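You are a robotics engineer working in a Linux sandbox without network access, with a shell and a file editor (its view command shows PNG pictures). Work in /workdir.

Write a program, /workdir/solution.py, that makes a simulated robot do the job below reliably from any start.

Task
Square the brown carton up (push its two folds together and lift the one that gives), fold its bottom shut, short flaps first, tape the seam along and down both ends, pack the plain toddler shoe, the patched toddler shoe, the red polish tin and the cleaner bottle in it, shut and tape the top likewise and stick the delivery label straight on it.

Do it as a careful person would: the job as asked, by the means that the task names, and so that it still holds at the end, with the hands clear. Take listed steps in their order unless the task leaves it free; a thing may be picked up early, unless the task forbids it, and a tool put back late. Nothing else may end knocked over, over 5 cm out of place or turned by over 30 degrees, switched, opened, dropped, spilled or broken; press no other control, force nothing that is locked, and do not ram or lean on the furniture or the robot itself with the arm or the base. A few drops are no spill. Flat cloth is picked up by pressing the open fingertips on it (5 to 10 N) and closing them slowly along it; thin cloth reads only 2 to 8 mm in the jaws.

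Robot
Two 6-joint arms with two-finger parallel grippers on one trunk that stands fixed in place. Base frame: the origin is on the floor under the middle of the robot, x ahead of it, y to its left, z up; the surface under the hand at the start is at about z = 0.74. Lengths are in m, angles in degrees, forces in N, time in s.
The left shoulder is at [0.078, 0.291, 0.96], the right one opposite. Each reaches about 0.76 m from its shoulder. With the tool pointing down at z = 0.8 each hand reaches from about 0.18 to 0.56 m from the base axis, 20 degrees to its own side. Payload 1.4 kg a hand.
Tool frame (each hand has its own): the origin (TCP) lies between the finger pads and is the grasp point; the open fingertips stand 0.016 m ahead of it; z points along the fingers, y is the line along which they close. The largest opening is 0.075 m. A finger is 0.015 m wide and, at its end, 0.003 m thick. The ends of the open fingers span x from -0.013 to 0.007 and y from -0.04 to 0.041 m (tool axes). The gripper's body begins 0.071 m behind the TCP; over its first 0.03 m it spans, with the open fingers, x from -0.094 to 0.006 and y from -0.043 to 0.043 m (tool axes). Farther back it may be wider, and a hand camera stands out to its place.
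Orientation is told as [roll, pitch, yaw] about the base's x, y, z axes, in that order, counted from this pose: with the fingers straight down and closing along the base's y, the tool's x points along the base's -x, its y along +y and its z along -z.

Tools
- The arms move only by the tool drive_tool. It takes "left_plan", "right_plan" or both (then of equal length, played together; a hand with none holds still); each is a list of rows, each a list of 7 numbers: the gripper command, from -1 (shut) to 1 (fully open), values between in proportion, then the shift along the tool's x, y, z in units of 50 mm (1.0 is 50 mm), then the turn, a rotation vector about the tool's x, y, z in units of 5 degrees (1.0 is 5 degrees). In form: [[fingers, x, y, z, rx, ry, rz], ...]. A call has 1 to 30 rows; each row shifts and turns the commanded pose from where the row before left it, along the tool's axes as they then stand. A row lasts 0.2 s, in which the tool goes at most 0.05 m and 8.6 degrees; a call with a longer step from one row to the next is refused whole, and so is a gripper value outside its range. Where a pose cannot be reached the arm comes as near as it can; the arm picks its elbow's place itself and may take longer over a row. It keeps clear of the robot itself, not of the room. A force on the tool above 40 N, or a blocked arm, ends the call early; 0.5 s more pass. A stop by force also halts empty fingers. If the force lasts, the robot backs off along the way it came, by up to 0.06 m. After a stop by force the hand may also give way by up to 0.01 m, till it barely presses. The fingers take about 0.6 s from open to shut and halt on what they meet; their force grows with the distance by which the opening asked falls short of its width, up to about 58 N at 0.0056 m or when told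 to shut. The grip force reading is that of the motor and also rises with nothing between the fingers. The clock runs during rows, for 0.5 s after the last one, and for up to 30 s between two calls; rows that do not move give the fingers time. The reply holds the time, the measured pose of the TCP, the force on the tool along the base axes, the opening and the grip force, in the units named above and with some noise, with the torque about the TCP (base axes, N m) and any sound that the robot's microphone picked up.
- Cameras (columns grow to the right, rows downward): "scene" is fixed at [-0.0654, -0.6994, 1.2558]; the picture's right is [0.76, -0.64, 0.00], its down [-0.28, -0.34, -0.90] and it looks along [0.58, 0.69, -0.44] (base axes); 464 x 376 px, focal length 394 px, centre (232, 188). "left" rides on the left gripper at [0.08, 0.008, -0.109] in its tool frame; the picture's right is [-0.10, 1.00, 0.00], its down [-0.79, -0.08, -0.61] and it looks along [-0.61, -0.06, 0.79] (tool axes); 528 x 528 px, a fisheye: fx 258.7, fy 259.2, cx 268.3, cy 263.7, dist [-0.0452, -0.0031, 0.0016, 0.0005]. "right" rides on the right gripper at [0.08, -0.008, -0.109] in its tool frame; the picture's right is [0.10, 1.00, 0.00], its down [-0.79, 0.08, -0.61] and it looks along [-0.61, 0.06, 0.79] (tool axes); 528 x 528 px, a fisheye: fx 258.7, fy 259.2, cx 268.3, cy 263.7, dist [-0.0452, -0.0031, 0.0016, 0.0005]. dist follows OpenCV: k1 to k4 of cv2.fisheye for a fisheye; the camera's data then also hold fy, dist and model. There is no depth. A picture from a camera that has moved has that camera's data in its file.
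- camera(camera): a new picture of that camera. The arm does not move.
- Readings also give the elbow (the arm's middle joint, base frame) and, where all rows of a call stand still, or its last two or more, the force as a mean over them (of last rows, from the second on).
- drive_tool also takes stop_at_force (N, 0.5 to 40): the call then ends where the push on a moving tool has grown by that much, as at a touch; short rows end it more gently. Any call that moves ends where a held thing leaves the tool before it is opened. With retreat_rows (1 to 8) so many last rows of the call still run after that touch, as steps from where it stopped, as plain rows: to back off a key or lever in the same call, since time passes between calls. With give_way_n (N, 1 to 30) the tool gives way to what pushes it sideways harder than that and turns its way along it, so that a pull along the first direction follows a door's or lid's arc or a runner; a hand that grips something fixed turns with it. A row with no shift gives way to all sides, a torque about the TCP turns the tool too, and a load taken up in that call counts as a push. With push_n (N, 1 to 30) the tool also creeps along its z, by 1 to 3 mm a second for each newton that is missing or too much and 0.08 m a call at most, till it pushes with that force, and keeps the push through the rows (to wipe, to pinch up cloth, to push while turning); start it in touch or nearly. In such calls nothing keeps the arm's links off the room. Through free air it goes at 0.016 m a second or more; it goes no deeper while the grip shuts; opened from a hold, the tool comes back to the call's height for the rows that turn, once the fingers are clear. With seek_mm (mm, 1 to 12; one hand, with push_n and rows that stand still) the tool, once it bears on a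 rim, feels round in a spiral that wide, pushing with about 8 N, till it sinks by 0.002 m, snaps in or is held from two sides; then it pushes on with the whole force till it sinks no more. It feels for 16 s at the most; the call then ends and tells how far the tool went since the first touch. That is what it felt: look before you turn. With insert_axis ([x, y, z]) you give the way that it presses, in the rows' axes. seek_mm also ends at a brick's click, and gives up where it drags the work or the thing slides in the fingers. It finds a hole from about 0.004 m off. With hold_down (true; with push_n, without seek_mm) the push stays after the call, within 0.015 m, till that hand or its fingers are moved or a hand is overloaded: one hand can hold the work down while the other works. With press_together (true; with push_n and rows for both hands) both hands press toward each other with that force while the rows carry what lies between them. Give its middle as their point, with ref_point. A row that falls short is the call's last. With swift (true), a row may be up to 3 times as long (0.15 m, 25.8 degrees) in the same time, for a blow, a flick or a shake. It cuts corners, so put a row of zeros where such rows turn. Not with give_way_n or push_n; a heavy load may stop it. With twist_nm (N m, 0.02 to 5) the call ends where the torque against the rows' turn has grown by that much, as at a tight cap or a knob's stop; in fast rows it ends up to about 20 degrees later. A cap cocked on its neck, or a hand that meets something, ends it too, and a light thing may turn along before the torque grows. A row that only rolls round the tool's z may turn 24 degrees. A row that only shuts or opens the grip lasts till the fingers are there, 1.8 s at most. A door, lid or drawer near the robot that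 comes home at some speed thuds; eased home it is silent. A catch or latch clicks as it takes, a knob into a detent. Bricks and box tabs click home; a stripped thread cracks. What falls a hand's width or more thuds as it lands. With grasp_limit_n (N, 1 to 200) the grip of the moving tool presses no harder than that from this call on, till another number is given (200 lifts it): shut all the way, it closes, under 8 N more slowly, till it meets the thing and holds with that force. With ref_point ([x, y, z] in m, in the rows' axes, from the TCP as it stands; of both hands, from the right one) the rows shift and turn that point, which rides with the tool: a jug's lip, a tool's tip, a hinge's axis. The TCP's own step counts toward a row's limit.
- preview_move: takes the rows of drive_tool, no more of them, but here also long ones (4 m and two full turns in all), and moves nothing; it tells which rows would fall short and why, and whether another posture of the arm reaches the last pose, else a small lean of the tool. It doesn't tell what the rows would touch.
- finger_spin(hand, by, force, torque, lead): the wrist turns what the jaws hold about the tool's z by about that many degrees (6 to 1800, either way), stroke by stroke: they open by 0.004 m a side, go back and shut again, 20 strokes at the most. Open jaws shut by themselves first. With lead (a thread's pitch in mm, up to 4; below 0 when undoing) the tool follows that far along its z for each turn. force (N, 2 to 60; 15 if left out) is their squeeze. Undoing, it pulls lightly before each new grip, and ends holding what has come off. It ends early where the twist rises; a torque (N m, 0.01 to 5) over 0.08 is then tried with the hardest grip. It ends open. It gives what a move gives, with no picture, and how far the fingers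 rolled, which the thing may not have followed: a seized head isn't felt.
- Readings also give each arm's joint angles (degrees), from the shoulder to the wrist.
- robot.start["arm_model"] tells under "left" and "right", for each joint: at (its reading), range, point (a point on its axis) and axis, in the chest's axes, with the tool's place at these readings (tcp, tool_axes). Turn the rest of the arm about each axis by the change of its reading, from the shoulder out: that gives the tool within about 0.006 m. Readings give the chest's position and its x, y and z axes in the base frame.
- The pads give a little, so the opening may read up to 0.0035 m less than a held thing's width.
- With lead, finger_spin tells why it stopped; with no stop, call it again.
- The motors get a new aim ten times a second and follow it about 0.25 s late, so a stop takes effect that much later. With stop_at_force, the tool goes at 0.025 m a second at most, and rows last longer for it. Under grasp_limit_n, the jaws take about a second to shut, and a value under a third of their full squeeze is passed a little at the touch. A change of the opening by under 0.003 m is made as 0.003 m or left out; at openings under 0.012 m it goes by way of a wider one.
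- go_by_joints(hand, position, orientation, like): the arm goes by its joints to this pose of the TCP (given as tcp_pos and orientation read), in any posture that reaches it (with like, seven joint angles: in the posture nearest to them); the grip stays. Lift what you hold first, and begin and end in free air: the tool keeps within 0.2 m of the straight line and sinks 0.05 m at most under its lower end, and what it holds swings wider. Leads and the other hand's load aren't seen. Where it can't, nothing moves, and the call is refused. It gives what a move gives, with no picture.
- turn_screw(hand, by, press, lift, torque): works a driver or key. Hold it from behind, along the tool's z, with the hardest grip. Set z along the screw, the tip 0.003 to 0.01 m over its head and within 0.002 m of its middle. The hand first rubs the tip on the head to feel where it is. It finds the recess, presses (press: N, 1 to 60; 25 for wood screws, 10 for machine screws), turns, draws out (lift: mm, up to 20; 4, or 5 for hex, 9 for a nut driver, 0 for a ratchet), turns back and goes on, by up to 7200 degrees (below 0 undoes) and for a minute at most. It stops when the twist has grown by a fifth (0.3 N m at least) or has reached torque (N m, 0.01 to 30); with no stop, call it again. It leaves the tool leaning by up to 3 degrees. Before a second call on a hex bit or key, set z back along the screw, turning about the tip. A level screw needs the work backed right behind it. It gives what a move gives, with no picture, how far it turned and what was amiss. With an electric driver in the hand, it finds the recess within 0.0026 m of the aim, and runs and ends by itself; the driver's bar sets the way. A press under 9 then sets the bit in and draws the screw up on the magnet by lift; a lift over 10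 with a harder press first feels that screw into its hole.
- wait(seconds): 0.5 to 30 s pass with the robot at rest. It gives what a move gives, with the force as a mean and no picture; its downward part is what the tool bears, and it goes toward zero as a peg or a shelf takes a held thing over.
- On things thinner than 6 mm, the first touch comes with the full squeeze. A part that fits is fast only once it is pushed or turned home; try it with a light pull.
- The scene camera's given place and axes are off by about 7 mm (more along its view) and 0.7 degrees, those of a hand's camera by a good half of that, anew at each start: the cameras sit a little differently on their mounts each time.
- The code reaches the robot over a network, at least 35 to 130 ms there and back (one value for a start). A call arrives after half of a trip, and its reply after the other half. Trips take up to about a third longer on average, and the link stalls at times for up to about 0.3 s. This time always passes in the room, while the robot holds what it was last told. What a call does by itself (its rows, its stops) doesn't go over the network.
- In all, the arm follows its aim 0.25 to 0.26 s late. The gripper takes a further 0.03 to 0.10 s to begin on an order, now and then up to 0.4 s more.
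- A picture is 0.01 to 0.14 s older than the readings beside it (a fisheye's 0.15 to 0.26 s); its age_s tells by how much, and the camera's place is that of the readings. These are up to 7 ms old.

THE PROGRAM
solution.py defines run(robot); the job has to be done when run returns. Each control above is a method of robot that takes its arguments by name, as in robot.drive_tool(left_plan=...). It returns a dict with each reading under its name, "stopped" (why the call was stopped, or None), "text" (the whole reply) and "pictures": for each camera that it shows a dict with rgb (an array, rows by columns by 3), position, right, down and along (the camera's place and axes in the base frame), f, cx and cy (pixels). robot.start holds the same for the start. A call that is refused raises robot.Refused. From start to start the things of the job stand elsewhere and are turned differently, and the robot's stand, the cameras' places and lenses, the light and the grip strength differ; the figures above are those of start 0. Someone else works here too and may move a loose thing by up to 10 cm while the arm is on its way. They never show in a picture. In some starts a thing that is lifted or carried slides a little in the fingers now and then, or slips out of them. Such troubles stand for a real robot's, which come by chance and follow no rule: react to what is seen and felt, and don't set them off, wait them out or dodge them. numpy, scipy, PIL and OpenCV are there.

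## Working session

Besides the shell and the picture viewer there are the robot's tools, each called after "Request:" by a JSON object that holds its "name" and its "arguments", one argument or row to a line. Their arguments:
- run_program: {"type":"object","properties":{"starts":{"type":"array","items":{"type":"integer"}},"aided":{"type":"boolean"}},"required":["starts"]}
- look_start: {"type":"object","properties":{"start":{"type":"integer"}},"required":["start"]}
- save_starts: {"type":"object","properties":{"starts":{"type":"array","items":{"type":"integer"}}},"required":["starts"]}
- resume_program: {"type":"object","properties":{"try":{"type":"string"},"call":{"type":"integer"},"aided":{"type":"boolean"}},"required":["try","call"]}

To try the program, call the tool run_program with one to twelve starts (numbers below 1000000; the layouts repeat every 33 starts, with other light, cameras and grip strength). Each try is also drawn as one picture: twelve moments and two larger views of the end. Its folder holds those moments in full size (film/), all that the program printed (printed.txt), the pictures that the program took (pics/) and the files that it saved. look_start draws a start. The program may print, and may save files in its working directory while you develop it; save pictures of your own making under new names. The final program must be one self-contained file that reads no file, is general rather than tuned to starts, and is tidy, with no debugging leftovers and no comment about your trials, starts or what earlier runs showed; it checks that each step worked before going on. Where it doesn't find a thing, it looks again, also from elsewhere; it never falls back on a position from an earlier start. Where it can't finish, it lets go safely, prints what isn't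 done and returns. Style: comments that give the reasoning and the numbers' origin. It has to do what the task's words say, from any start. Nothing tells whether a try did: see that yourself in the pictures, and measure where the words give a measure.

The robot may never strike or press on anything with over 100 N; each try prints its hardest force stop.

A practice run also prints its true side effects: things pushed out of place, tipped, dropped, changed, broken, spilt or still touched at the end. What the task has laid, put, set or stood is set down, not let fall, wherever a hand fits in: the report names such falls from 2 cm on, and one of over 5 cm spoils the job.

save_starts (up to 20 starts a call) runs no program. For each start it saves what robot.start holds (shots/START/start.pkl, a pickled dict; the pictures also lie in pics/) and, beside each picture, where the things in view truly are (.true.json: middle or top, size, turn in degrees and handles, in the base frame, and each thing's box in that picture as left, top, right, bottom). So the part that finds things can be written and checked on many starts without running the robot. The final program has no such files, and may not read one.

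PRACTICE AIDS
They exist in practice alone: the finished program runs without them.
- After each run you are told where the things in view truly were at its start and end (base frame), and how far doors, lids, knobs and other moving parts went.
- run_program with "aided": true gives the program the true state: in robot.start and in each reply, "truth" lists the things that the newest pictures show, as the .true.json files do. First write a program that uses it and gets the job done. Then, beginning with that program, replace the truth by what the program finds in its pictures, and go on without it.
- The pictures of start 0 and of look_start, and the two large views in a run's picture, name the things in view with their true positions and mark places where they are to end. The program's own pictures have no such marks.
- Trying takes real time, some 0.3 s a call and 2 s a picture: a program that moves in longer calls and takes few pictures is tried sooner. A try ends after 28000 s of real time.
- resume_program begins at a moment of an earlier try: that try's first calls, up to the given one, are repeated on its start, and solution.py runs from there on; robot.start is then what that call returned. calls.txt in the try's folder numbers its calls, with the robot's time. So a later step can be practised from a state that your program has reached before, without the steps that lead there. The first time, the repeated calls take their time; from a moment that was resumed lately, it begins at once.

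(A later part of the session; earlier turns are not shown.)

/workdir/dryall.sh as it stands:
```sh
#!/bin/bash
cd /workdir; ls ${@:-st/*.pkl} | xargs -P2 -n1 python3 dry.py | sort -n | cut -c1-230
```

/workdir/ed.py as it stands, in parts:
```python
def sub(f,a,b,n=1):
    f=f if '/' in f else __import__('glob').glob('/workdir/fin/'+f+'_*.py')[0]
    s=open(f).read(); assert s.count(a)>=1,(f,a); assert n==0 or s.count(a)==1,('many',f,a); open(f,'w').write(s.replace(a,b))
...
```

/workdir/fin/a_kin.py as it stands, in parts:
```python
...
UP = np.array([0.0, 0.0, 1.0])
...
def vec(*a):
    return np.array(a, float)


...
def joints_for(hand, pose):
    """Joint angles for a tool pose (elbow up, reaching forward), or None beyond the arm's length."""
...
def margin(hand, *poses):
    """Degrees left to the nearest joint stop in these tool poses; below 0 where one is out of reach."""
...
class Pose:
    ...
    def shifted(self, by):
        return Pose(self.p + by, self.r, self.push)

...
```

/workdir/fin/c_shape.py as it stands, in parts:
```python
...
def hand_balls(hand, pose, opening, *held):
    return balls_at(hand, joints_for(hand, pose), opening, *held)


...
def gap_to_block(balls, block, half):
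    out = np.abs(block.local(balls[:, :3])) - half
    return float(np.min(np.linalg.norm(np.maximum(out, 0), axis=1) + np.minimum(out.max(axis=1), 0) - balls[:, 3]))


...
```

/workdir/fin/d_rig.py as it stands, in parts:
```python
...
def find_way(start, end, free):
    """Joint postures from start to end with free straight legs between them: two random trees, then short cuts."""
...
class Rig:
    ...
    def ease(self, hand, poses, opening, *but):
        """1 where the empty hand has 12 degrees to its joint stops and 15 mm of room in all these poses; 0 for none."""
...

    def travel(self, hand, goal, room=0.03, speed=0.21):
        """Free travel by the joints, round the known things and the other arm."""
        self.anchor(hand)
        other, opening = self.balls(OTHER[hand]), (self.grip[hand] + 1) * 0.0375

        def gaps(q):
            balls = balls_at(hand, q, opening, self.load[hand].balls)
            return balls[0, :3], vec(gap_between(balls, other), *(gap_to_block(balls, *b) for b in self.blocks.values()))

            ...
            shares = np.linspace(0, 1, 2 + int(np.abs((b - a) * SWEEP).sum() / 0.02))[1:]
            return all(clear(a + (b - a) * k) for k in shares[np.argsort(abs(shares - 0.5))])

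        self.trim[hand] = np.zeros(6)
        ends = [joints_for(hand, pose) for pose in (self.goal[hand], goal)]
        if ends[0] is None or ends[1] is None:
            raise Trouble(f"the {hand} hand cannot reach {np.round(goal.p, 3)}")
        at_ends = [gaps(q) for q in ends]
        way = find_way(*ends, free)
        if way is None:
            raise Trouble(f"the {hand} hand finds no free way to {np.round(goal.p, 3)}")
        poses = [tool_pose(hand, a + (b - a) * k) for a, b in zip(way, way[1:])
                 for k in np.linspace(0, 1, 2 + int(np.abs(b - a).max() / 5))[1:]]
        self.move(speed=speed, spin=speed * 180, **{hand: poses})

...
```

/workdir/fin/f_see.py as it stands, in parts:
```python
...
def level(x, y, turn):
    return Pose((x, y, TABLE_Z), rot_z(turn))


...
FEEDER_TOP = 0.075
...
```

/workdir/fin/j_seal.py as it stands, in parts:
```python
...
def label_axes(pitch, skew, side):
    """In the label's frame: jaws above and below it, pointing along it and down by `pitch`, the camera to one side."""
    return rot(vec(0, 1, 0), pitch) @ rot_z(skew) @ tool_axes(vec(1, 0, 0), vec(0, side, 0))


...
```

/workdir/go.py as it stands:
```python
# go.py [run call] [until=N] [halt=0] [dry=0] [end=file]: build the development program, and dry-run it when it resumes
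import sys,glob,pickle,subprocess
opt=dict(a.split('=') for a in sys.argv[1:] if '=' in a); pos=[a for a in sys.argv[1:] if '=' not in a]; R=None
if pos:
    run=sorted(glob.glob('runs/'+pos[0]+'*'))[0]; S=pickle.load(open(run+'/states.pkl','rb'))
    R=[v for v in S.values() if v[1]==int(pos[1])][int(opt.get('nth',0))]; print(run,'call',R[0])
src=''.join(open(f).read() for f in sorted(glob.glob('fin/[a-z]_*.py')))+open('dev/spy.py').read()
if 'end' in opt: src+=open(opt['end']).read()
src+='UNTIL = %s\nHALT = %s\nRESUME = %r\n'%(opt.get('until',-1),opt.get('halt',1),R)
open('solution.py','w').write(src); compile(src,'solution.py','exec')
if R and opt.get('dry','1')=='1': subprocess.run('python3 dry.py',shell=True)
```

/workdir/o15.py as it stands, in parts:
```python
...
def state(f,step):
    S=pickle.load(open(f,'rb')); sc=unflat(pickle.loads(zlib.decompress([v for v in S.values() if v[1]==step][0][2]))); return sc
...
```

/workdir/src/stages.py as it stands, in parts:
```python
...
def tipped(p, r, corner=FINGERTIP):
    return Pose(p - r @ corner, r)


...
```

```bash
cd /workdir && cat fin/g_scene.py; cat dev/spy.py
```

```text
# Views for the first look round: the place looked at (x, y), from how far, how steeply down, swung by how much off
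# the line from the shoulder, and rolled by how much. They cover the table, and differ enough in every joint to
# tell the arms' errors apart.
SURVEY = {"left": [(0.35, 0.25, 0.34, 85, 25, -40), (0.5, 0.15, 0.28, 85, 50, -40), (0.6, 0.05, 0.34, 40, 50, 0),
                   (0.45, -0.1, 0.4, 40, 50, -40), (0.4, 0.1, 0.4, 40, -25, -40), (0.35, 0.1, 0.28, 85, -50, 0),
                   (0.55, -0.1, 0.34, 60, -50, 40), (0.55, 0.2, 0.34, 60, -50, 40)],
          "right": [(0.6, -0.05, 0.34, 40, 50, 0), (0.4, -0.55, 0.34, 40, 50, 0), (0.6, -0.55, 0.4, 40, 25, -40),
                    (0.5, -0.5, 0.28, 85, 50, -40), (0.35, -0.5, 0.4, 60, 25, 40), (0.45, -0.15, 0.28, 72, -25, 0),
                    (0.6, -0.35, 0.4, 40, -50, 40), (0.45, -0.4, 0.4, 40, -25, -40)]}
CELL = 0.005  # of the table's map


def view_pose(hand, target, distance, down, swing, roll=0.0):
    """The hand's pose whose camera has the target 14 degrees above its picture's middle, clear of the fingers."""
    out = rot_z(swing) @ unit((target - arm_base(hand)) * vec(1, 1, 0))
    ray = out * cs(down)[0] - UP * cs(down)[1]
    c, s = cs(down - 14 + 37.6)  # the camera looks 37.6 degrees off the fingers' line
    r = rot(ray, roll) @ tool_axes(out * c - UP * s, -out * s - UP * c)
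    return Pose(target - distance * ray - r @ vec(0.08, 0.008 * SIDE[hand], -0.109), r)


def wall_at(y):
    return Pose((0.5, y + 0.5, 1)), vec(2, 0.5, 1)


class Scene:
    """What the hands' cameras have found out about the table and the things on it."""

    def __init__(self, rig):
        self.rig, self.places, self.tint = rig, {}, {}
        self.carton = None  # once it is squared
        self.free = np.ones(table_grid(CELL).shape[:2], bool)  # table without clutter
        self.edge, self.back = 0.0, MAP_X[1]  # the table's near edge, and the foot of the instruction card
        self.ends = MAP_Y  # the table's right and left end
        self.held = {h: None for h in HANDS}  # a thing's name and the grip on it
        self.home = self.rest = None  # where the gun was found, and where it lies meanwhile
        self.hold = None  # where the carton was when the left hand took hold of its flaps

    def spot(self, x, y, turn, from_edge, from_end=0.0):
        """A work place. With no turn given it points at the left shoulder."""
        x, y = max(x, self.edge + from_edge), max(y, self.ends[0] + from_end)
        return level(x, y, heading(arm_base("left") - vec(x, y, 0)) if turn is None else turn)

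    def on_table(self, points):
        cells = np.round((points[..., :2] - (MAP_X[0], MAP_Y[0])) / CELL).astype(int)
        inside = np.clip(cells, 0, np.array(self.free.shape) - 1)
        return self.free[inside[..., 0], inside[..., 1]] & np.all(cells == inside, axis=-1)

    def survey(self):
        rig, shots, arms = self.rig, [], []
        rig.blocks["unseen things"] = (Pose((0.5, 0, TABLE_Z)), vec(1, 1, 0.095))
        rig.blocks["wall"] = wall_at(0.41)  # it can be no nearer than the robot's stand lets it
        rig.blocks["unseen back"] = (Pose((0.9, 0, TABLE_Z)), vec(0.22, 1, 0.4))

        def shoot(hand):
            picture = rig.picture(hand)
            shots.append((hand, rig.joints(hand), picture))
            arms.append(np.vstack([rig.balls(h) for h in HANDS]))

        for h in HANDS:
            shoot(h)
        rig.park(*HANDS)
        for h in HANDS:
            for x, y, *how in SURVEY[h]:
                rig.travel(h, view_pose(h, vec(x, y, TABLE_Z), *how))
                shoot(h)
            rig.park(h)
        rig.arms = calibrate(shots, {h: rig.arms[h].mount for h in HANDS})
        self.tint = {h: table_tint([picture for hand, _, picture in shots if hand == h]) for h in HANDS}
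        pictures = [picture for _, _, picture in shots]
        for (h, _, picture), balls in zip(shots, arms):
            sort_colours(picture, self.tint[h], balls)
        self.map_table(pictures)
        del rig.blocks["unseen things"], rig.blocks["unseen back"]

    def map_table(self, pictures):
        """The table is where any picture shows its paint; what else stands on it is clutter to keep clear of."""
        grid, blocks = table_grid(CELL), self.rig.blocks
        x, y = grid[..., 0], grid[..., 1]
        bare = np.any([picture.sample(picture.colours["paint"].astype(np.uint8), grid)
                       * (np.linalg.norm(grid - picture.pose.p, axis=-1) < 0.75) for picture in pictures], axis=0)
        bare = ndimage.binary_opening(ndimage.binary_closing(bare, np.ones((4, 4))), np.ones((3, 3)))
        columns = np.flatnonzero(bare.sum(axis=0) > 15)
        self.edge, self.ends = np.median(x[bare[:, columns].argmax(axis=0), 0]), y[0, columns[[0, -1]]]
        self.free = (x >= self.edge) & (x <= x[bare.sum(axis=1) > 30].max()) & (y >= self.ends[0]) & (y <= self.ends[1])
        clutter = self.free & ~bare
        blocks["wall"] = wall_at(max(self.ends[1] + 0.045, 0.41))  # it stands 6 cm from the table's left end

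        def find(*names):
            for name in names:
                for block, half in bulk_blocks(THINGS[name], self.locate(name, "left" if names[0] == "label" else "right", pictures)):
                    # A thing also hides the table beside it, the more the higher it is.
                    clutter[np.all(abs(block.local(grid)[..., :2]) < half[:2] + 0.012 + 2 * half[2], axis=-1)] = False

        # The instruction card is the one wide thing behind the carton. It leans back by 30 degrees.
        find("gun", "carton")
        wide = ndimage.binary_opening(clutter & (abs(y + 0.17) < 0.3) & (x > self.edge + 0.3), np.ones((4, 30)))
        if wide.any():
            self.back = x[wide].min()
            low, high = np.percentile(y[wide & (x < self.back + 0.08)], (0, 100))
            foot = Pose((self.back, (low + high) / 2, TABLE_Z), rot(vec(0, 1, 0), 29))
            blocks["instructions"] = (foot @ Pose((0.1, 0, 0.1)), vec(0.1, (high - low) / 2, 0.23))
            self.free &= (x < self.back) | (y < low) | (y > high)
            log("   card", self.back.round(3), round(low, 2), round(high, 2))
        find("label", *GOODS)
        # The patch is a tan cap on the toe.
        shoes, toe = [self.places[name] for name in GOODS[:2]], cuboid((0.054, 0.06, 0.066), (-0.006, 0, 0.006), (0.018,))
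        shoes.sort(key=lambda at: sum(p.sample(np.float32(p.colours["brown"]), level(*at).at(toe)[None]).sum() for p in pictures))
        for name, place in zip(GOODS, shoes):
            self.put(name, place)
        pieces, count = ndimage.label(ndimage.binary_opening(clutter & self.free, np.ones((7, 7))))
        for n in range(1, count + 1):
            middle, size, turn = cv2.minAreaRect(grid[pieces == n][:, :2].astype(np.float32))
            blocks[f"clutter {n}"] = (level(*middle, turn), vec(size[0] / 2 + 0.005, size[1] / 2 + 0.005, 0.11))
            log("   clutter", np.round(middle, 2), np.round(size, 2))
        self.free &= ~ndimage.binary_dilation(pieces > 0, iterations=2)
        log("   edge", self.edge.round(3), "ends", self.ends)

    def look(self, hand):
        picture = self.rig.picture(hand)
        sort_colours(picture, self.tint[hand], np.vstack([self.rig.balls(h) for h in HANDS]))
        return picture

    def views(self, hand, target, distance, down):
        """Pictures of a place, one after the other, each from a new side."""
        rig, used = self.rig, []
        options = itertools.product((1, 1.2, 1.45, 1.7), (0, -12, 12, -24), (0, 25, -25, 50, -50))
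        for farther, steeper, swing in sorted(options, key=lambda o: 60 * o[0] + abs(o[1]) + 0.4 * abs(o[2])):
            pose = view_pose(hand, target, distance * farther, down + steeper, swing)
            if margin(hand, pose) < 5 or any(np.linalg.norm(pose.p - p) < 0.1 for p in used):
                continue
            balls = rig.balls(hand, pose)
            if min(rig.room(balls), gap_between(balls, rig.balls(OTHER[hand]))) > 0.03:
                used.append(pose.p)
                try:
                    rig.travel(hand, pose)
                except Trouble:
                    continue
                yield self.look(hand)

    def put(self, name, place):
        self.places[name] = vec(place[0], place[1], wrap(place[2]))
        for i, block in enumerate(bulk_blocks(THINGS[name], level(*place))):
            self.rig.blocks[f"{name} {i}"] = block

    def remove(self, name):
        """The thing has left the table, or is about to."""
        self.rig.blocks = {key: block for key, block in self.rig.blocks.items() if not key.startswith(name)}

    def search(self, name, pictures):
        """Looks for a thing in the pictures: first where it was, then all over. Notes its place if it is found."""
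        thing = THINGS[name]
        colour, height, size = thing.spot
        steps = vec(size / 5, size / 5, 10 * (len(thing.turns) > 1))

        def fitted(guess, **how):
            return fit(pictures, lambda x: placed_looks(thing.looks, level(*x)), guess, steps, self.on_table, **how)

        place, agrees = fitted(self.places[name]) if name in self.places else (None, 0)
        if agrees < thing.sure or np.linalg.norm((place - self.places[name])[:2]) > 0.015:
            others = [block for key, block in self.rig.blocks.items() if key.startswith(tuple(THINGS)) and not key.startswith(name)]
            # The goods and the label lie on the carton's left. Far right there is red clutter.
            seen = [at[:2] for at in spots(pictures, colour, height, size)
                    if self.on_table(at) and (name in ("gun", "carton") or at[1] > -0.3)
                    and all(np.any(abs(block.local(at)[:2]) > half[:2]) for block, half in others)]
            middle = np.array(thing.bulk[len(thing.bulk) // 2][0])
            tries = [fitted((*(at - (rot_z(turn) @ middle)[:2]), turn), leeway=0.05, halvings=3) for at in seen[:8] for turn in thing.turns]
            if tries:
                place, agrees = max(fitted(max(tries, key=lambda t: t[1])[0]), (place, agrees), key=lambda t: t[1])
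        if len(pictures) < 6: keep(name, pictures, self.places.get(name), place)  # dev
        log("   search", name, compare(name, place), "q%.2f" % agrees)
        if agrees >= thing.sure:
            self.put(name, place)
        return agrees >= thing.sure

    def locate(self, name, hand, pictures=()):
        """Finds a thing in the pictures, or else in new ones: of where it was, then of the whole table."""
        def more():
            if name in self.places:
                middle = level(*self.places[name]).at(THINGS[name].bulk[len(THINGS[name].bulk) // 2][0])
                yield from itertools.islice(self.views(hand, middle, 0.15 + 1.2 * THINGS[name].spot[2], 68), 2)
            for h in (hand, OTHER[hand]):
                self.rig.park(OTHER[h])
                for x, y in ((0.4, 0.0), (0.6, 0.05), (0.55, 0.3 * SIDE[h]), (0.35, 0.3 * SIDE[h]), (0.45, 0.55 * SIDE[h])):
                    yield from itertools.islice(self.views(h, vec(x, y - 0.1 * (h == "right"), TABLE_Z), 0.32, 60), 1)
            self.rig.park(OTHER[hand])

        if not (pictures and self.search(name, pictures)):
            pictures = []
            for picture in more():
                pictures.append(picture)
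                if self.search(name, pictures):
                    break
            else:
                raise Trouble(f"the {name} is not to be seen")
        return level(*self.places[name])

    def set_carton(self, carton):
        self.remove("carton")
        self.carton, self.rig.blocks["carton"] = carton, carton.block()

    def carton_pictures(self, *hands):
        """Two pictures of the carton, low enough to show where it meets the table."""
        pictures = []
        for h in hands:
            pictures += itertools.islice(self.views(h, self.carton.block()[0].p - 0.03 * UP, 0.36, 45), 2 // len(hands))
        return pictures

    def fit_carton(self, pictures, carton, shear_step=0.0):
        x = (*carton.place, carton.shear)
        for steps in ((0.02, 0.02, 6, 0), (0.006, 0.006, 2, shear_step)):
            x, agrees = fit(pictures, lambda x: carton.at(x).looks(), x, steps, self.on_table, leeway=0.04, most=4, halvings=4)
        return carton.at(x), agrees

    def locate_carton(self, *hands, shear_step=0.0):
        """Fits the carton where it should be; failing that, from guesses all round and with new pictures."""
        pictures = self.carton_pictures(*hands)
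        carton, agrees = self.fit_carton(pictures, self.carton, shear_step)
        for _ in range(2):
            if agrees < 0.8:
                guesses = itertools.product((-0.07, 0, 0.07), (-0.07, 0, 0.07), (-25, 0, 25))
                carton, agrees = max((self.fit_carton(pictures, carton.at(carton.place + by), shear_step) for by in guesses), key=lambda f: f[1])
                self.set_carton(carton)
                pictures = self.carton_pictures(*hands)
                carton, agrees = self.fit_carton(pictures, carton, shear_step)
        self.set_carton(carton)
        keep("carton", pictures, carton, vec(*carton.place, carton.shear))  # dev
        log("   carton", compare("box", carton), "shear %.0f q%.2f" % (carton.shear, agrees))
        if agrees < 0.8:
            raise Trouble("the carton does not look as it should")
        return carton


# ---- development only ----
import pickle, zlib, time, traceback
np.set_printoptions(precision=4, suppress=True, linewidth=200)
LOG = open("log.txt", "w"); STATES = {}; SPY = None
def log(*a): print(*a, file=LOG, flush=True)
def flat(x):
    n = type(x).__name__
    if n in ("Load", "Grip"): return {"__nt": n, "v": [flat(v) for v in x]}
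    if n in ("Pose", "Arm", "Carton", "Rig", "Scene"): return {"__cls": n, "v": {k: flat(v) for k, v in x.__dict__.items() if k not in ("robot", "reply", "heard")}}
    if isinstance(x, dict): return {k: flat(v) for k, v in x.items()}
    if isinstance(x, (list, tuple)): return type(x)(flat(v) for v in x)
    return x
def unflat(x):
    if isinstance(x, dict) and "__nt" in x: return globals()[x["__nt"]](*[unflat(v) for v in x["v"]])
    if isinstance(x, dict) and "__cls" in x:
        o = object.__new__(globals()[x["__cls"]]); o.__dict__.update(unflat(x["v"])); return o
    if isinstance(x, dict): return {k: unflat(v) for k, v in x.items()}
    if isinstance(x, (list, tuple)): return type(x)(unflat(v) for v in x)
    return x
class Spy:
    def __init__(s, robot):
        s.robot, s.start, s.Refused, s.n, s.truth, s.now, s.rig, s.said = robot, robot.start, robot.Refused, 0, {}, {}, None, ""
        s.note(robot.start)
    def note(s, r):
        if r.get("truth"): s.now = {t["name"].replace("brown carton ", ""): t for t in r["truth"]}; s.truth.update(s.now)
    def angles(s):
        return " ".join("%s=%.0f" % ("".join(w[:2] if i == 0 else w[0] for i, w in enumerate(n.split())), t["now"]) for n, t in sorted(s.now.items()) if "now" in t and abs(t["now"]) > 3 and n not in ("back wall", "right wall"))
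    def __getattr__(s, name):
        def call(**k):
            r = getattr(s.robot, name)(**k); s.n += 1; s.note(r)
            if name == "camera":
                log("#%d cam %s" % (s.n, k["camera"]), s.angles() if s.angles() != s.said else ""); s.said = s.angles()
            elif name != "wait":
                t = "#%d" % s.n
                for h in HANDS:
                    if h + "_plan" in k and s.rig:
                        t += " %s%s F%s o%.0f e%s" % (h[0].upper(), np.round(1000 * np.array(r[h + "_tcp_pos"])).astype(int).tolist(), np.round(r[h + "_ft_force"]).astype(int).tolist(), r[h + "_opening"] * 1000,
                                                      np.round((r[h + "_tcp_pos"] - s.rig.aim[h].p) * 1000).astype(int).tolist())
                extra = [l for l in r["text"].split("\n") if not l.startswith(("clock", "left_", "right_", "chest", "left joints", "right joints", "truth"))]
                log(t.replace(", ", ","), *["!" + e[:150] for e in extra if e])
            return r
        return call
def spied(robot):
    global SPY
    SPY = Spy(robot)
    if RESUME: SPY.start = dict(SPY.start, pictures={h: dict(rgb=0, right=[1,0,0], down=[0,1,0], along=[0,0,1], position=[0,0,0], f=1, fy=1, cx=1, cy=1, dist=[0]) for h in HANDS})
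    return SPY
def resumed(scene):
    rig = scene.rig; done = 0
    if RESUME:
        SPY.n, done, blob = RESUME; old = unflat(pickle.loads(zlib.decompress(blob)))
        fresh = dict(rig.blocks); rig.__dict__.update(old.__dict__.pop("rig").__dict__); scene.__dict__.update(old.__dict__); rig.blocks.update(fresh)
        if "ends" not in old.__dict__: y = table_grid(CELL)[scene.free][:, 1]; scene.ends = (y.min(), y.max())
        if "wall" not in rig.blocks: rig.blocks["wall"] = wall_at(table_grid(CELL)[scene.free][:, 1].max() + 0.045)
    SPY.rig = rig; SPY.scene = scene; SPY.first = done
    return done
def checkpoint(scene, done):
    log("== %d %s  call %d t%.0f cpu%.0f" % (done, STEPS[done][0], SPY.n, scene.rig.reply["clock"], time.process_time()))
    STATES[SPY.n] = (SPY.n, done, zlib.compress(pickle.dumps(flat(scene)))); pickle.dump(STATES, open("states.pkl", "wb"))
    if done == UNTIL and "dev_end" in globals(): dev_end(scene)
    return done == UNTIL
def halted(scene, trouble):
    log("TROUBLE", trouble, "|", " < ".join(f.name for f in traceback.extract_tb(trouble.__traceback__)[:0:-1] if f.name[0] != "<"))
    if HALT and not DRY:
        for c in ("scene", "left", "right"): SPY.camera(camera=c)
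    return HALT
TRUE = {"plain shoe": "plain toddler shoe", "patched shoe": "patched toddler shoe", "tin": "red polish tin", "bottle": "cleaner bottle", "label": "delivery label"}
def true_place(name):
    T = SPY.now
    if name in TRUE and TRUE[name] in T: t = T[TRUE[name]]; return vec(*t["centre"][:2], t["yaw"] + 90), t["centre"][2], t.get("tilt", 0)
    if name == "gun" and "red tape gun" in T: t = T["red tape gun"]; return vec(*t["handles"][0][:2], t["yaw"]), t["handles"][0][2], t.get("tilt", 0)
    if name == "carton" and "brown carton" in T:
        t = T["brown carton"]; e = vec(*cs(t["yaw"])); return vec(*(t["centre"][:2] + 0.085 * e), t["yaw"]), 0, 0
    if name == "box" and "brown carton" in T and "back wall" in T:
        return vec(*(np.add(T["brown carton"]["centre"], T["back wall"]["centre"]) / 2)[:2], T["brown carton"]["yaw"]), 0, 0
def compare(name, x):
    if x is None: return None
    x = x.place if name == "box" else x; t = true_place(name); out = "%.3f %.3f %.0f" % tuple(x)
    if t is None: return out
    d = x - t[0]; turn = 0 if name in ("tin", "bottle") else (d[2] + 90) % 180 - 90 if name == "box" else wrap(d[2])
    return out + " off %.0f %.0f %.0f" % (*d[:2] * 1000, turn) + (" tilt %s" % t[2] if t[2] > 3 else "")
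def peek(name, frame):
    if not SPY.truth or DRY: return ""
    SPY.camera(camera="right"); t = true_place(name)
    return name if t is None else "%s %s turn %.0f tilt %s" % (name, np.round(1000 * frame.local((*t[0][:2], t[1]))), wrap(t[0][2] - heading(frame.r[:, 0])), t[2])
DRY = False
def watch(*what):
    if not SPY.truth or DRY: return
    SPY.camera(camera="scene"); t = SPY.now.get("brown carton")
    if t: log("   watch", *what, np.round(1000 * np.array(t["centre"])).astype(int).tolist(), "y%.0f t%s" % (t["yaw"], t.get("tilt", 0)))
def keep(name, pictures, guess, x):
    if DRY or not KEEP: return
    pics = [dict(rgb=cv2.imencode(".png", p.rgb)[1], pose=flat(p.pose), f=p.f, c=p.c, angles=p.angles, radii=p.radii, colours={k: np.packbits(v) for k, v in p.colours.items()}) for p in pictures]
    pickle.dump(dict(name=name, pics=pics, guess=flat(guess), x=x, truth=SPY.now, free=SPY.scene.free), open("fit_%03d_%s.pkl" % (SPY.n, name.replace(" ", "_")), "wb"))
KEEP = True
def felt(rig, hand):
    q, load = rig.joints(hand), rig.load[hand]
    lag = joints_for(hand, rig.aim[hand]) - q - give_under(hand, q, load.middle, load.weight * UP) - rig.trim[hand]
    G = np.array([give_under(hand, q, load.point, e) for e in np.eye(3)]).T
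    W = vec(0.1, 0.1, 0.1, 1, 1, 1) * JOINT_STIFFNESS
    return np.linalg.lstsq(G * W[:, None], lag * W, rcond=None)[0]
def true_box(box):
    if not SPY.truth or DRY: return ""
    SPY.camera(camera="scene"); t = SPY.now.get("brown carton")
    return "" if not t else "wall %s y%.0f t%s" % (np.round(1000 * box.local(t["centre"])).astype(int).tolist(), wrap(t["yaw"] - heading(box.r[:, 0])), t.get("tilt"))
def tips(box, **corner):
    rig = SPY.rig
    out = " ".join("%s%s" % (h[0].upper(), np.round(1000 * box.local(rig.pose(h).at(c))).astype(int).tolist()) for h, c in corner.items())
    if not SPY.truth or DRY: return out
    SPY.camera(camera="scene"); t = true_place("box")
    w = SPY.now.get("brown carton")
    return out + (" box %s" % np.round(1000 * box.local((*t[0][:2], TABLE_Z))[:2]).astype(int).tolist() if t else "") + (" y%.1f t%s" % ((w["yaw"] - heading(box.r[:, 0]) + 90) % 180 - 90, w.get("tilt")) if w else "")
```

```bash
cd /workdir && cat dry.py o15.py lg.sh show.py ed.py; cat dev/drypatch.py; ls /tmp/dry
```

```text
# dry run of solution.py against an ideal robot, with the perception taken out: dry.py [state files or run dirs]
import pickle,sys,os,glob,time,numpy as np
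src=open('/workdir/solution.py').read(); start0=pickle.load(open('/workdir/shots/0/start.pkl','rb'))
for m in ("the fingertips have slipped off a fold","the folds do not give","the strip of tape is not whole","the carton does not stand firm against the roller","the long flaps have not gone down"): src=src.replace('raise Trouble("%s")'%m,'pass')
def one(R,tag,full=True):
    os.makedirs('/tmp/dry/'+tag,exist_ok=True); os.chdir('/tmp/dry/'+tag); t0=time.time()
    ns={}; exec(compile(src,'/workdir/solution.py','exec'),ns); g=type('G',(),{})(); g.__dict__=ns
    if R: ns['RESUME']=R
    ns['DRY']=ns['HALT']=True; ns['print']=lambda *a,**k: (print(*a,**k) if k else None); ns.pop('dev_end',None)
    old=g.unflat(pickle.loads(g.zlib.decompress(ns['RESUME'][2])))
    class Fake:
        class Refused(Exception): pass
        def __init__(s): s.r=dict(start0,text='',stopped=None,truth=None); s.P=dict(old.rig.aim); s.show(); s.start=s.r
        def show(s):
            for h in g.HANDS: s.r[h+'_tcp_pos']=s.P[h].p; s.r[h+'_orientation']=g.to_rpy(s.P[h].r)
            return s.r
        def camera(s,**k): return s.r
        def wait(s,**k): return s.r
        def go_by_joints(s,**k): return s.r
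        def drive_tool(s,**k):
            s.r=dict(s.r)
            for h in g.HANDS:
                for row in k.get(h+'_plan',[]):
                    row=np.array(row); assert np.linalg.norm(row[1:4])<=1 and np.linalg.norm(row[4:])<=8.6/5,row
                    s.P[h]=s.P[h]@g.Pose(row[1:4]*0.05,g.Rotation.from_rotvec(np.radians(row[4:]*5)).as_matrix()); s.r[h+'_opening']=(row[0]+1)*0.0375
            return s.show()
    g.Scene.look=lambda s,h: None; g.Scene.search=lambda s,n,p: s.put(n,s.places[n]) or True; g.Scene.fit_carton=lambda s,p,c,*a,**k: (c,1.0)
    ns['check_grip']=ns['check_flap']=lambda *a: None; ns['feel_table']=lambda *a: 0.0
    exec(open('/workdir/dev/drypatch.py').read(),ns)
    cmd=g.Rig._command; over={}
    def command(s,h,goal):
        q=s.arms[h].readings(goal)
        if q is not None:
            o=max(np.max(g.JOINT_LO-q),np.max(q-g.JOINT_HI))
            if o>0: k=list(ns['STATES'].values())[-1][1]; over[k,h[0]]=max(over.get((k,h[0]),0),round(o,1))
        return cmd(s,h,goal)
    g.Rig._command=command
    play=g.Rig._play; near={}
    def _play(s,aims,o):
        r=play(s,aims,o); gap=g.gap_between(*[s.balls(h) for h in g.HANDS])
        if gap<0.012: k=list(ns['STATES'].values())[-1][1]; near[k]=min(near.get(k,99),round(1000*gap))
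        return r
    g.Rig._play=_play
    try: g.run(Fake())
    except Exception: import traceback; traceback.print_exc(limit=-3)
    L=open('log.txt').read().split('\n'); step='';low=[]
    for l in L:
        if l.startswith('=='): step=l.split()[1]
        if l.startswith('   best') and float(l.split()[-1])<0.5: low.append(step+':'+l[8:])
        if l.startswith('TROUBLE'): low.append(step+':'+l)
    print(tag,'dry to step',step,'%.0fs'%(time.time()-t0),'over',' '.join('%d%s:%g'%(*k,v) for k,v in over.items()),'near',near,'|'.join(low),flush=True)
if __name__=='__main__':
    if len(sys.argv)==1: one(None,'resume')
    for f in sys.argv[1:]:
        f=os.path.join('/workdir',f); S=pickle.load(open(f if f.endswith('.pkl') else f+'/states.pkl','rb'))
        one([v for v in S.values() if v[1]==1][0],os.path.basename(f).replace('.pkl',''))
from kept import *
def state(f,step):
    S=pickle.load(open(f,'rb')); sc=unflat(pickle.loads(zlib.decompress([v for v in S.values() if v[1]==step][0][2]))); return sc
if __name__=='__main__':
    sc=state('/tmp/dry/15/states.pkl',14); print({k:v.round(2) for k,v in sc.places.items()},sc.edge,sc.back,sc.carton.place)
    name='tin'; grips=lowering(name)[0]; at=level(*sc.places[name])
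    print('left grips',sorted([round(grip_ease(sc,'left',name,at,g),2) for g in all_grips(name)])[-5:])
    R=[(a.p[:2].round(2).tolist(),fits(sc,name,a,.02),round(max(grip_ease(sc,'right',name,a,g) for g in grips[:7]),1)) for a in places_near(sc.spot(*RELAY),.06,.03,(0,))]
    print(R)
    import json
    for s in range(33):
        o={}
        for f in glob.glob('shots/%d/pics/*.true.json'%s):
            T=json.load(open(f)); T=T if isinstance(T,list) else T['things']
            for t in T:
                for k,n in TRUE.items():
                    if t['name']==n and k!='label': o[k]=round(math.dist(t['centre'][:2],(.06,.3)),2)
        if max(o.values())>.55: print(s,o)
#!/bin/bash
# lg.sh [run] [first step] [last step]: compact log; A=1 shows every call
r=$(ls -d runs/${1:-}* | tail -n 1); echo $r
awk -v a=${2:-0} -v b=${3:-99} '/^==/{n=$2} n>=a&&n<=b' $r/log.txt | { [ -n "$A" ] && cat || grep -vE '^#[0-9]+( [LR]\[[^!]*| cam [a-z]+ *|)$'; } | sed -E 's/  +/ /g; s/heard: //; s/\b0\././g' | grep -vE "${X:-^zzz}" | cut -c1-${W:-190}
import sys,glob,os
from mont import *
# show.py run [pattern|indices...] 
run=sorted(glob.glob('runs/*'+sys.argv[1]+'*'))[-1] if sys.argv[1]!='-' else max(glob.glob('runs/*'),key=os.path.getmtime)
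fs=[f for f in sorted(glob.glob(run+'/pics/*.png')) if not os.path.basename(f).startswith('000')]
a=sys.argv[2:]
cols=int(a[0]) if a else 4; sc=float(a[1]) if len(a)>1 else 0.8
if len(a)>2:
    if a[2] in('scene','left','right'): fs=[f for f in fs if a[2] in f]; a=a[1:]
    if len(a)>2: fs=eval('fs['+a[2]+']') if ':' in a[2] else [fs[int(i)] for i in a[2].split(',')]
print(run,len(fs))
mont([cv2.imread(f) for f in fs],cols,'v/m1.png',sc,[os.path.basename(f)[:-4] for f in fs])
def sub(f,a,b,n=1):
    f=f if '/' in f else __import__('glob').glob('/workdir/fin/'+f+'_*.py')[0]
    s=open(f).read(); assert s.count(a)>=1,(f,a); assert n==0 or s.count(a)==1,('many',f,a); open(f,'w').write(s.replace(a,b))
def cut(f,a,b,new):
    """replace from the start of a up to (not including) b"""
    f=f if '/' in f else __import__('glob').glob('/workdir/fin/'+f+'_*.py')[0]
    s=open(f).read(); assert s.count(a)==1,(f,a,s.count(a)); i=s.index(a); j=s.index(b,i+1) if b else len(s); open(f,'w').write(s[:i]+new+s[j:])

see_label = lambda scene, frame: Pose((0, 0, 0))
0
1
13
15
19
2
21
3
31
4
5
7
jlog.pkl
log.txt
resume
states.pkl
survey.pkl
```

```bash
cd /workdir && cat fin/f_see.py
```

```text
def table_tint(pictures):
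    return np.median(np.vstack([tints(picture)[is_teal(picture)] for picture in pictures]), axis=0)


def sort_colours(picture, table, arms):
    """Gives the picture its map of colours, told from the table's own tint; the robot's arms count as none.

    From the table's tint, greys lie at (0.33, 0), card at (0.52, -0.28), red at (1.2, -0.05) and the
    bottle's cap at (-0.3, -0.55); the limits lie between these.
    """
    u, v = np.moveaxis(tints(picture) - table, -1, 0)
    light = cv2.GaussianBlur(picture.rgb[..., 1].astype(np.float32), (0, 0), 0.7)
    hidden = np.zeros(u.shape, np.uint8)
    away = np.linalg.norm(arms[:, :3] - picture.pose.p, axis=1)
    ahead = (picture.pose.local(arms[:, :3])[:, 2] > 0.2 * away) & (away > 2 * arms[:, 3])
    for at, size in zip(picture.pixels(arms[ahead, :3]), (arms[ahead, 3] + 0.005) / away[ahead] * picture.f[0]):
        cv2.circle(hidden, tuple(at.astype(int).tolist()), int(1.1 * size), 1, -1)
    lit = picture.rgb.max(axis=-1) > 20
    teal = lit & (u < 0.17) & (abs(v + 0.02) < 0.13)
    red = lit & (u > 0.65) & (v > 0.06 - 0.3 * u)
    brown = lit & (u > 0.36) & (v < -0.17) & ~red
    green = lit & (u < 0.12) & (v < -0.22)
    bare = np.median(light[teal]) if teal.any() else 100
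    grey = (abs(u - 0.33) < 0.14) & (abs(v) < 0.17)
    white = grey & (light > 1.35 * bare) & (hidden == 0)
    dark = (light < 1.1 * bare) & (light > 8) & (hidden == 0)
    # Scuffed paint lies on the line from the table's tint toward (0.33, -0.1).
    paint = ndimage.binary_opening(lit & (u < 0.25) & (abs(v + 0.3 * np.maximum(u, 0)) < 0.06) & (hidden == 0), np.ones((3, 3)))
    picture.colours = {"teal": teal, "paint": paint, "red": red, "brown": brown, "green": green, "white": white, "dark": dark,
                       "shown": (hidden == 0) & (light > 8)}


class View:
    """One place of a picture as a pinhole camera would see it, so that straight edges are straight."""

    HALF = 110  # pixels

    def __init__(self, picture, centre, radius, table):
        ray = centre - picture.pose.p
        self.picture, self.pose = picture, Pose(picture.pose.p, tool_axes(ray, picture.pose.r[:, 0]))
        self.f = self.HALF / math.tan(math.asin(min(radius / np.linalg.norm(ray), 0.88)))
        across = (np.arange(2 * self.HALF + 1) - self.HALF) / self.f
        x, y = np.meshgrid(across, across)
        rays = np.stack([x, y, np.ones_like(x)], axis=-1) @ self.pose.r.T
        self.at = picture.pixels(self.pose.p + rays).astype(np.float32)
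        # Wall, soles and tape are brown too, so brown only tells of the carton where the table is behind it.
        self.over_table = table(self.pose.p + rays * (TABLE_Z - self.pose.p[2]) / np.minimum(rays[..., 2:], -1e-3))
        self.maps = {}

    def worth(self, weights):
        """What each pixel tells for a part whose colours count by these weights."""
        if weights not in self.maps:
            self.maps[weights] = sum(weight * (self.over_table if name == "brown" else 1) * cv2.remap(
                self.picture.colours[name].astype(np.float32), self.at[..., 0], self.at[..., 1], cv2.INTER_LINEAR)
                for name, weight in weights).astype(np.float32)
        return self.maps[weights]

    def outline(self, solids):
        mask = np.zeros(self.at.shape[:2], np.uint8)
        for corners in solids:
            q = self.pose.local(corners)
            at = np.clip(q[:, :2] / np.maximum(q[:, 2:], 0.01) * self.f + self.HALF, -3000, 3000)
            cv2.fillConvexPoly(mask, cv2.convexHull(np.round(16 * at).astype(np.int32)), 1, shift=4)
        return mask

    def score(self, parts):
        total = 0.0
        for solids, weights in parts:
            mask = self.outline(solids)
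            total += cv2.mean(self.worth(weights), mask)[0] * cv2.countNonZero(mask)
        return total


def climb(score, start, steps, halvings):
    """Compass search: it copes with a score that counts whole pixels."""
    x, best, steps = np.array(start, float), score(start), np.array(steps, float)
    for _ in range(halvings):
        for _ in range(12):
            before = x
            for move in np.diag(steps)[steps > 0]:
                for sign in (1, -1):
                    value = score(x + sign * move)
                    if value > best:
                        x, best = x + sign * move, value
                        break
            if before is x:
                break
            value = score(2 * x - before)
            if value > best:
                x, best = 2 * x - before, value
        steps /= 2
    return x, best


def cuboid(xs, ys, zs):
    return np.array(list(itertools.product(xs, ys, zs)), float)


def drum(x, y, radius, zs):
    return np.array([(x + radius * cs(a)[0], y + radius * cs(a)[1], z) for a in range(0, 360, 20) for z in zs])


def mirrored(points):
    return np.array([(x, side * y, z) for x, y, z in points for side in (1, -1)])


def level(x, y, turn):
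    return Pose((x, y, TABLE_Z), rot_z(turn))


def counts(**weights):
    return tuple(weights.items())


# A thing, in its own frame (on the table, under its middle); all sizes were measured in the pictures.
# looks: parts, each a list of convex solids and the weights that the colours count by inside their outline.
# spot: the colour, height and size by which it is first spotted; turns: those to try; sure: the least agreement.
# bulk: boxes round it, each its middle and half its size.
Thing = collections.namedtuple("Thing", "looks spot turns sure bulk")
SHOE = Thing([([mirrored([(-0.072, 0.008, 0.003), (-0.058, 0.021, 0.003), (0.025, 0.0275, 0.003), (0.055, 0.024, 0.003),
                          (0.072, 0.009, 0.005), (0.06, 0.014, 0.018), (0.025, 0.018, 0.026), (-0.005, 0.006, 0.04),
                          (-0.055, 0.017, 0.039), (-0.068, 0.006, 0.042)])], counts(red=1, teal=-1)),
              # The opening, which is not red, tells the heel from the toe.
              ([mirrored([(-0.06, 0.005, 0.039), (-0.048, 0.012, 0.037), (-0.025, 0.012, 0.035)])], counts(red=-2))],
             ("red", 0.025, 0.06), range(0, 360, 45), 0.36, [((0, 0, 0.021), (0.072, 0.028, 0.021))])
TIN = Thing([([drum(0, 0, 0.029, (0, 0.024))], counts(red=2, teal=-1)), ([drum(0, 0, 0.04, (0, 0.024))], counts(red=-1))],
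            ("red", 0.02, 0.05), (0,), 0.5, [((0, 0, 0.012), (0.029, 0.029, 0.012))])
BOTTLE = Thing([([drum(0, 0, 0.019, (0, 0.058))], counts(white=0.3, green=0.3, teal=-0.6)),
                ([drum(0, 0, 0.012, (0.072, 0.089))], counts(green=2, teal=-1))],
               ("green", 0.082, 0.025), (0,), 0.3, [((0, 0, 0.0445), (0.019, 0.019, 0.0445))])
# The label lies on its feeder with its free end (-x) toward the robot.
FEEDER_TOP = 0.075
LABEL = Thing([([cuboid((-0.057, 0.057), (-0.038, 0.038), (FEEDER_TOP,))], counts(white=1.6, dark=-0.7)),
               ([cuboid((-0.07, 0.072), (-0.053, 0.053), (FEEDER_TOP,))], counts(white=-0.6))],
              ("white", FEEDER_TOP, 0.09), (-40, 0, 40), 0.4, [((0.027, 0, 0.037), (0.06, 0.06, 0.037))])
# The tape gun lies on its side; its frame is under the handle, with x toward the nose.
GUN = Thing([([cuboid((-0.0595, 0.07), (-0.011, 0.011), (0.012, 0.046)), drum(0.125, 0.026, 0.038, (0.056,))], counts(red=1, teal=-1)),
             ([drum(0.125, 0.026, 0.055, (0.006, 0.054)), drum(0.235, -0.035, 0.0125, (0.004, 0.054))], counts(teal=-1))],
            ("red", 0.05, 0.06), range(-60, 121, 30), 0.55,
            [((0.005, 0, 0.029), (0.065, 0.012, 0.018)), ((0.125, 0.026, 0.029), (0.05, 0.055, 0.029)), ((0.21, -0.025, 0.029), (0.038, 0.023, 0.029))])
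# The flat carton, with x along its walls to the robot's right. Its bottom flaps face the robot.
FLAT = Thing([([cuboid((-0.206, 0.206), (-0.1405, 0.1405), (0, 0.008))], counts(brown=1, teal=-1))],
             ("brown", 0.005, 0.25), (-120, -90, -60), 0.6, [((0, 0, 0.007), (0.207, 0.141, 0.007))])
THINGS = {"gun": GUN, "carton": FLAT, "label": LABEL, "plain shoe": SHOE, "patched shoe": SHOE, "tin": TIN, "bottle": BOTTLE}
GOODS = ("plain shoe", "patched shoe", "tin", "bottle")


def placed_looks(looks, pose):
    return [([pose.at(solid) for solid in solids], weights) for solids, weights in looks]


def bulk_blocks(thing, pose):
    return [(pose @ Pose(middle), np.array(half)) for middle, half in thing.bulk]


def bulk_balls(thing, pose):
    return np.vstack([block_balls(*block) for block in bulk_blocks(thing, pose)])


# The squared carton: creases 240 by 170 mm apart, walls 111 mm high, long flaps 85 and short ones 79 mm, board 4 mm.
# Its frame lies amid the walls, with x along the long walls (to the robot's left) and y toward the robot.
LONG, SHORT, WALL, FLAP = 0.12, 0.085, 0.0555, 0.085
OUTSIDE = vec(0.124, 0.089)
OPEN, HALF_SHUT, SHUT = "open", "short flaps in", "shut"


class Carton:
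    """The squared carton: where it is, whether it lies on a long wall, and how its two ends are."""

    def __init__(self, place, lying, lower, upper, shear=0.0):
        self.place, self.lying, self.lower, self.upper, self.shear = np.array(place, float), lying, lower, upper, shear
        self.below, self.above = (WALL + (0.0025 if end == SHUT else FLAP + 0.001) for end in (lower, upper))

    def frame(self):
        """On the table under the walls' middle."""
        return level(*self.place)

    def walls(self):
        """The walls' frame. When it lies, its upper end faces the robot."""
        if self.lying:
            return self.frame() @ Pose((0, 0, 0.004 + SHORT * cs(self.shear)[0]), rot(vec(1, 0, 0), -90))
        return self.frame() @ Pose((0, 0, self.below))

    def height(self):
        return self.below + self.above

    def block(self):
        half = vec(OUTSIDE[0] + abs(SHORT * cs(self.shear)[1]), OUTSIDE[1], self.height() / 2)
        return self.walls() @ Pose((0, 0, (self.above - self.below) / 2)), half

    def looks(self):
        def plate(xs, ys, zs):
            corners = cuboid(xs, ys, zs)
            return corners + np.outer(corners[:, 1], (-cs(self.shear)[1], cs(self.shear)[0] - 1, 0))
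        x, y = OUTSIDE
        ends = [-self.below + 0.006 * (self.lower == OPEN), self.above - 0.006 if self.upper == OPEN else WALL]
        solids = [plate((0.001 - LONG, LONG - 0.001), (side * y, side * SHORT), (-self.below, self.above)) for side in (1, -1)]
        solids += [plate((side * x, side * LONG), (0.002 - SHORT, SHORT - 0.002), ends) for side in (1, -1)]
        solids += [plate((-LONG, LONG), (-y, y), (z,)) for z, end in ((-self.below, self.lower), (self.above, self.upper)) if end == SHUT]
        if self.upper == HALF_SHUT:
            solids += [plate((side * x, side * 0.043), (-SHORT, SHORT), (WALL,)) for side in (1, -1)]
        # Card that shows round the outline counts against it.
        round_it = plate((-x - 0.03, x + 0.03), (-y - 0.03, y + 0.03), (-self.below - 0.03, self.above + 0.03))
        return placed_looks([(solids, counts(brown=2, teal=-1, white=-1)), ([round_it], counts(brown=-1))], self.walls())

    def at(self, x):
        """The same carton at other numbers: its place, and its shear if there is a fourth."""
        return Carton(x[:3], self.lying, self.lower, self.upper, *x[3:])


def fit(pictures, model, guess, steps, table, leeway=0.03, most=3, halvings=6):
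    """Moves a model till it covers its colours best, in the pictures that show the place best.

    Returns its numbers and how well they agree: 1 where all of its outline has the right colour.
    """
    corners = np.vstack(model(guess)[0][0])
    centre = (corners.min(axis=0) + corners.max(axis=0)) / 2
    radius = max(np.linalg.norm(solid - centre, axis=1).max() for solids, _ in model(guess) for solid in solids) + leeway

    def shows(picture):
        at = picture.pixels(np.vstack([corners, centre]))
        inside = np.linalg.norm(at - picture.c, axis=1) < 250
        column, row = np.clip(at.astype(int), 0, np.array(picture.rgb.shape[:2]) - 1).T
        ray = centre - picture.pose.p
        return np.mean(inside & picture.colours["shown"][row, column]) ** 2 * -ray[2] / (ray @ ray)

    views = [View(picture, centre, radius, table) for picture in sorted(pictures, key=shows)[-most:] if shows(picture) > 0.1]
    if not views:
        return np.array(guess, float), 0.0
    areas = []  # what can't be told does not count against the model, up to half of it
    for view in views:
        solids, weights = model(guess)[0]
        mask, told = view.outline(solids), view.worth(counts(shown=1)) * (view.over_table if "brown" in dict(weights) else 1)
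        areas.append(max(cv2.countNonZero(mask), 1) * max(0.5, cv2.mean(told, mask)[0]))

    def score(x):
        parts = model(x)
        return np.mean([view.score(parts) / area for view, area in zip(views, areas)])

    return climb(score, guess, steps, halvings)


def spots(pictures, colour, height, size):
    """Places where most pictures show a patch of a colour at this height, the likeliest first."""
    grid = table_grid(0.005) + height * UP
    votes, seen = 0.0, 0.5
    for picture in pictures:
        near = np.linalg.norm(grid - picture.pose.p, axis=-1) < 0.65
        shown = near * picture.sample(picture.colours["shown"].astype(np.float32), grid)
        votes, seen = votes + shown * picture.sample(picture.colours[colour].astype(np.float32), grid), seen + shown
    share = ndimage.gaussian_filter(votes / seen, size / 0.015) - ndimage.gaussian_filter(votes / seen, size / 0.006)
    peaks = (share == ndimage.maximum_filter(share, int(size / 0.005) | 1)) & (share > 0.05)
    return grid[peaks][np.argsort(-share[peaks])]
```

```bash
cd /workdir && cat > o17.py <<'E'
from o15 import *
sc=state('/tmp/dry/13/states.pkl',21); print({k:v.round(3) for k,v in sc.places.items()},sc.edge,sc.back,sc.carton.place)
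rig=sc.rig
feeder=level(*sc.places['label'])
end = vec(-0.039, 0, 0)
def drawing(pitch, skew, side):
    pinch = tipped(end + FEEDER_TOP * UP, label_axes(pitch, skew, side))
    return [feeder @ pinch.shifted(vec(x, 0, z)) for x, z in ((-0.033, 0), (0, 0), (-0.015, 0.005), (-0.03, 0.03), (-0.04, 0.08))]
for k in itertools.product((22, 30), (0, -10, 10, -20, 20, -30, 30, 45, -45), (1, -1)):
    w=drawing(*k)
    b=hand_balls('left',w[0],.024)
    print(k,round(rig.ease('left',w,.024,'label'),2),round(margin('left',*w)),{n:round(1000*gap_to_block(b,*bl)) for n,bl in rig.blocks.items() if gap_to_block(b,*bl)<.04}, joints_for('left',w[0]).round() if joints_for('left',w[0]) is not None else None)
E
python3 o17.py; grep -A12 '^== 21' /tmp/dry/13/log.txt | cut -c1-200
```

```text
{'gun': array([ 0.3, -0.7, 15. ]), 'carton': array([  0.43 ,  -0.285, -90.   ]), 'label': array([ 0.5  ,  0.145, 15.   ]), 'plain shoe': array([ 0.42, -0.04, 30.  ]), 'patched shoe': array([ 0.42, -0.04, 30.  ]), 'tin': array([ 0.218,  0.138, 79.218]), 'bottle': array([ 0.38 , -0.04 ,  3.264])} 0.1650000000000001 0.6300000000000004 [  0.42    -0.11   131.2847]
(22, 0, 1) -0.3 30 {'label 0': 37, 'carton': -4} [ 50.  38. 133. -38. 147. -52.]
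(22, 0, -1) -0.28 -3 {'label 0': 37, 'carton': 9} [ 42.  35. 151. -59. 141. 120.]
(22, -10, 1) 0.21 30 {'label 0': 36, 'carton': 12} [ 48.  38. 142. -57. 137. -61.]
(22, -10, -1) 0.47 6 {'stand': 33, 'label 0': 36, 'carton': 37} [ 36.  39. 156. -77. 127. 112.]
(22, 10, 1) -1.46 23 {'label 0': 36, 'carton': -22} [ 50.  42. 120. -13. 154. -38.]
(22, 10, -1) -1.56 -19 {'label 0': 36, 'carton': -16} [ 46.  33. 142. -33. 152. 135.]
(22, -20, 1) 1 16 {'stand': 39, 'label 0': 36, 'carton': 29} [ 44.  38. 149. -72. 125. -67.]
(22, -20, -1) -0.16 -2 {'stand': 28, 'label 0': 36} [ 29.  43. 159. -90. 111. 106.]
(22, 20, 1) -2.69 19 {'label 0': 36, 'carton': -40} [ 50.  49. 103.  20. 159. -17.]
(22, 20, -1) -3.66 -44 {'label 0': 36, 'carton': -24} [ 49.  36. 127.   5. 159. 159.]
(22, -30, 1) 0.23 3 {'stand': 29, 'label 0': 35} [ 39.  41. 155. -85. 111. -71.]
(22, -30, -1) -0.79 -9 {'stand': 30, 'label 0': 36} [ 22.  48. 158. -97.  94. 103.]
(22, 30, 1) -2.73 17 {'label 0': 36, 'carton': -41} [ 50.  61.  79.  58. 160.   8.]
(22, 30, -1) -5.0 -60 {'label 0': 35, 'carton': -33} [  50.   47.  106.   47.  160. -171.]
(22, 45, 1) -7.5 -90 {'table': 33, 'label 0': 34, 'carton': -83} [ 47.  93.  21. 116. 155.  37.]
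(22, 45, -1) -2.22 -27 {'label 0': 34, 'carton': -47} [  50.   65.   76.   93.  153. -139.]
(22, -45, 1) -1.0 -12 {'stand': 23, 'label 0': 34} [  29.   47.  158. -100.   87.  -75.]
(22, -45, -1) -1.04 -12 {'table': 33, 'label 0': 34} [  11.   53.  154. -100.   69.  100.]
(30, 0, 1) -0.26 37 {'label 0': 35, 'carton': -4} [ 48.  33. 129. -21. 140. -46.]
(30, 0, -1) -0.75 -9 {'label 0': 35, 'carton': 16} [ 40.  26. 148. -39. 135. 126.]
(30, -10, 1) 0.18 35 {'label 0': 34, 'carton': 15} [ 46.  30. 140. -39. 131. -55.]
(30, -10, -1) 0.03 0 {'label 0': 34} [ 35.  28. 155. -57. 122. 117.]
(30, 10, 1) -1.56 30 {'label 0': 34, 'carton': -23} [ 49.  39. 117.   1. 147. -34.]
(30, 10, -1) -1.9 -23 {'label 0': 34, 'carton': -1} [ 44.  27. 138. -16. 145. 139.]
(30, -20, 1) 1 27 {'label 0': 34, 'carton': 31} [ 42.  30. 148. -55. 120. -61.]
(30, -20, -1) 0.55 7 {'label 0': 34} [ 28.  33. 158. -71. 108. 111.]
(30, 20, 1) -2.43 26 {'label 0': 34, 'carton': -36} [ 49.  47. 100.  27. 152. -18.]
(30, 20, -1) -3.52 -42 {'label 0': 34, 'carton': -11} [ 47.  33. 124.  13. 152. 158.]
(30, -30, 1) 1 20 {'label 0': 33} [ 37.  31. 154. -68. 107. -66.]
(30, -30, -1) 0.6 7 {'label 0': 34} [ 20.  38. 158. -81.  91. 107.]
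(30, 30, 1) -2.48 18 {'label 0': 34, 'carton': -37} [ 49.  58.  80.  57. 153.   0.]
(30, 30, -1) -5.15 -62 {'label 0': 33, 'carton': -23} [  49.   42.  107.   46.  153. -180.]
(30, 45, 1) -7.5 -90 {'table': 36, 'label 0': 31, 'carton': -65} [ 47.  86.  32. 106. 151.  25.]
(30, 45, -1) -3.32 -40 {'label 0': 32, 'carton': -42} [  49.   61.   78.   88.  149. -152.]
(30, -45, 1) 0.31 4 {'label 0': 32} [ 28.  37. 159. -84.  84. -70.]
(30, -45, -1) 0.03 0 {'table': 36, 'label 0': 31} [ 10.  46. 154. -88.  68. 103.]
== 21 stick the label on  call 413 t0 cpu19
#414 R[292,-169,952] F[-1,-1,0] o60 e[0,0,0]
#415 R[384,-245,952] F[-1,-1,0] o60 e[0,0,0]
   carton 0.420 -0.110 131 shear 0 q1.00
#416 R[366,-353,1178] F[-1,-1,0] o60 e[0,0,0]
#417 L[478,159,900] F[-1,1,-1] o0 e[0,0,0]
#418 L[478,159,900] F[-1,1,-1] o24 e[0,0,0] R[366,-353,1178] F[-1,-1,0] o0 e[0,0,0]
   best reach the label (22, -20, 1) 1
TROUBLE the left hand finds no free way to [0.416 0.132 0.82 ] | travel < stick_label
```

```bash
cd /workdir && grep -n "room=" fin/*.py; python3 - <<'E'
from ed import *
sub('d','def travel(self, hand, goal, room=0.03, speed=0.21):','def travel(self, hand, goal, speed=0.21):')
sub('d','''        way = find_way(*ends, free)
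        if way is None:
            raise Trouble''','''        for room in (0.03, 0.018):
            way = find_way(*ends, free)
            if way:
                break
        else:
            raise Trouble''')
E
python3 go.py && ./dryall.sh st/13.pkl
```

```text
fin/d_rig.py:176:    def travel(self, hand, goal, room=0.03, speed=0.21):
13 dry to step 23 24s over 4r:0.8 20r:8.6 near {} 
```

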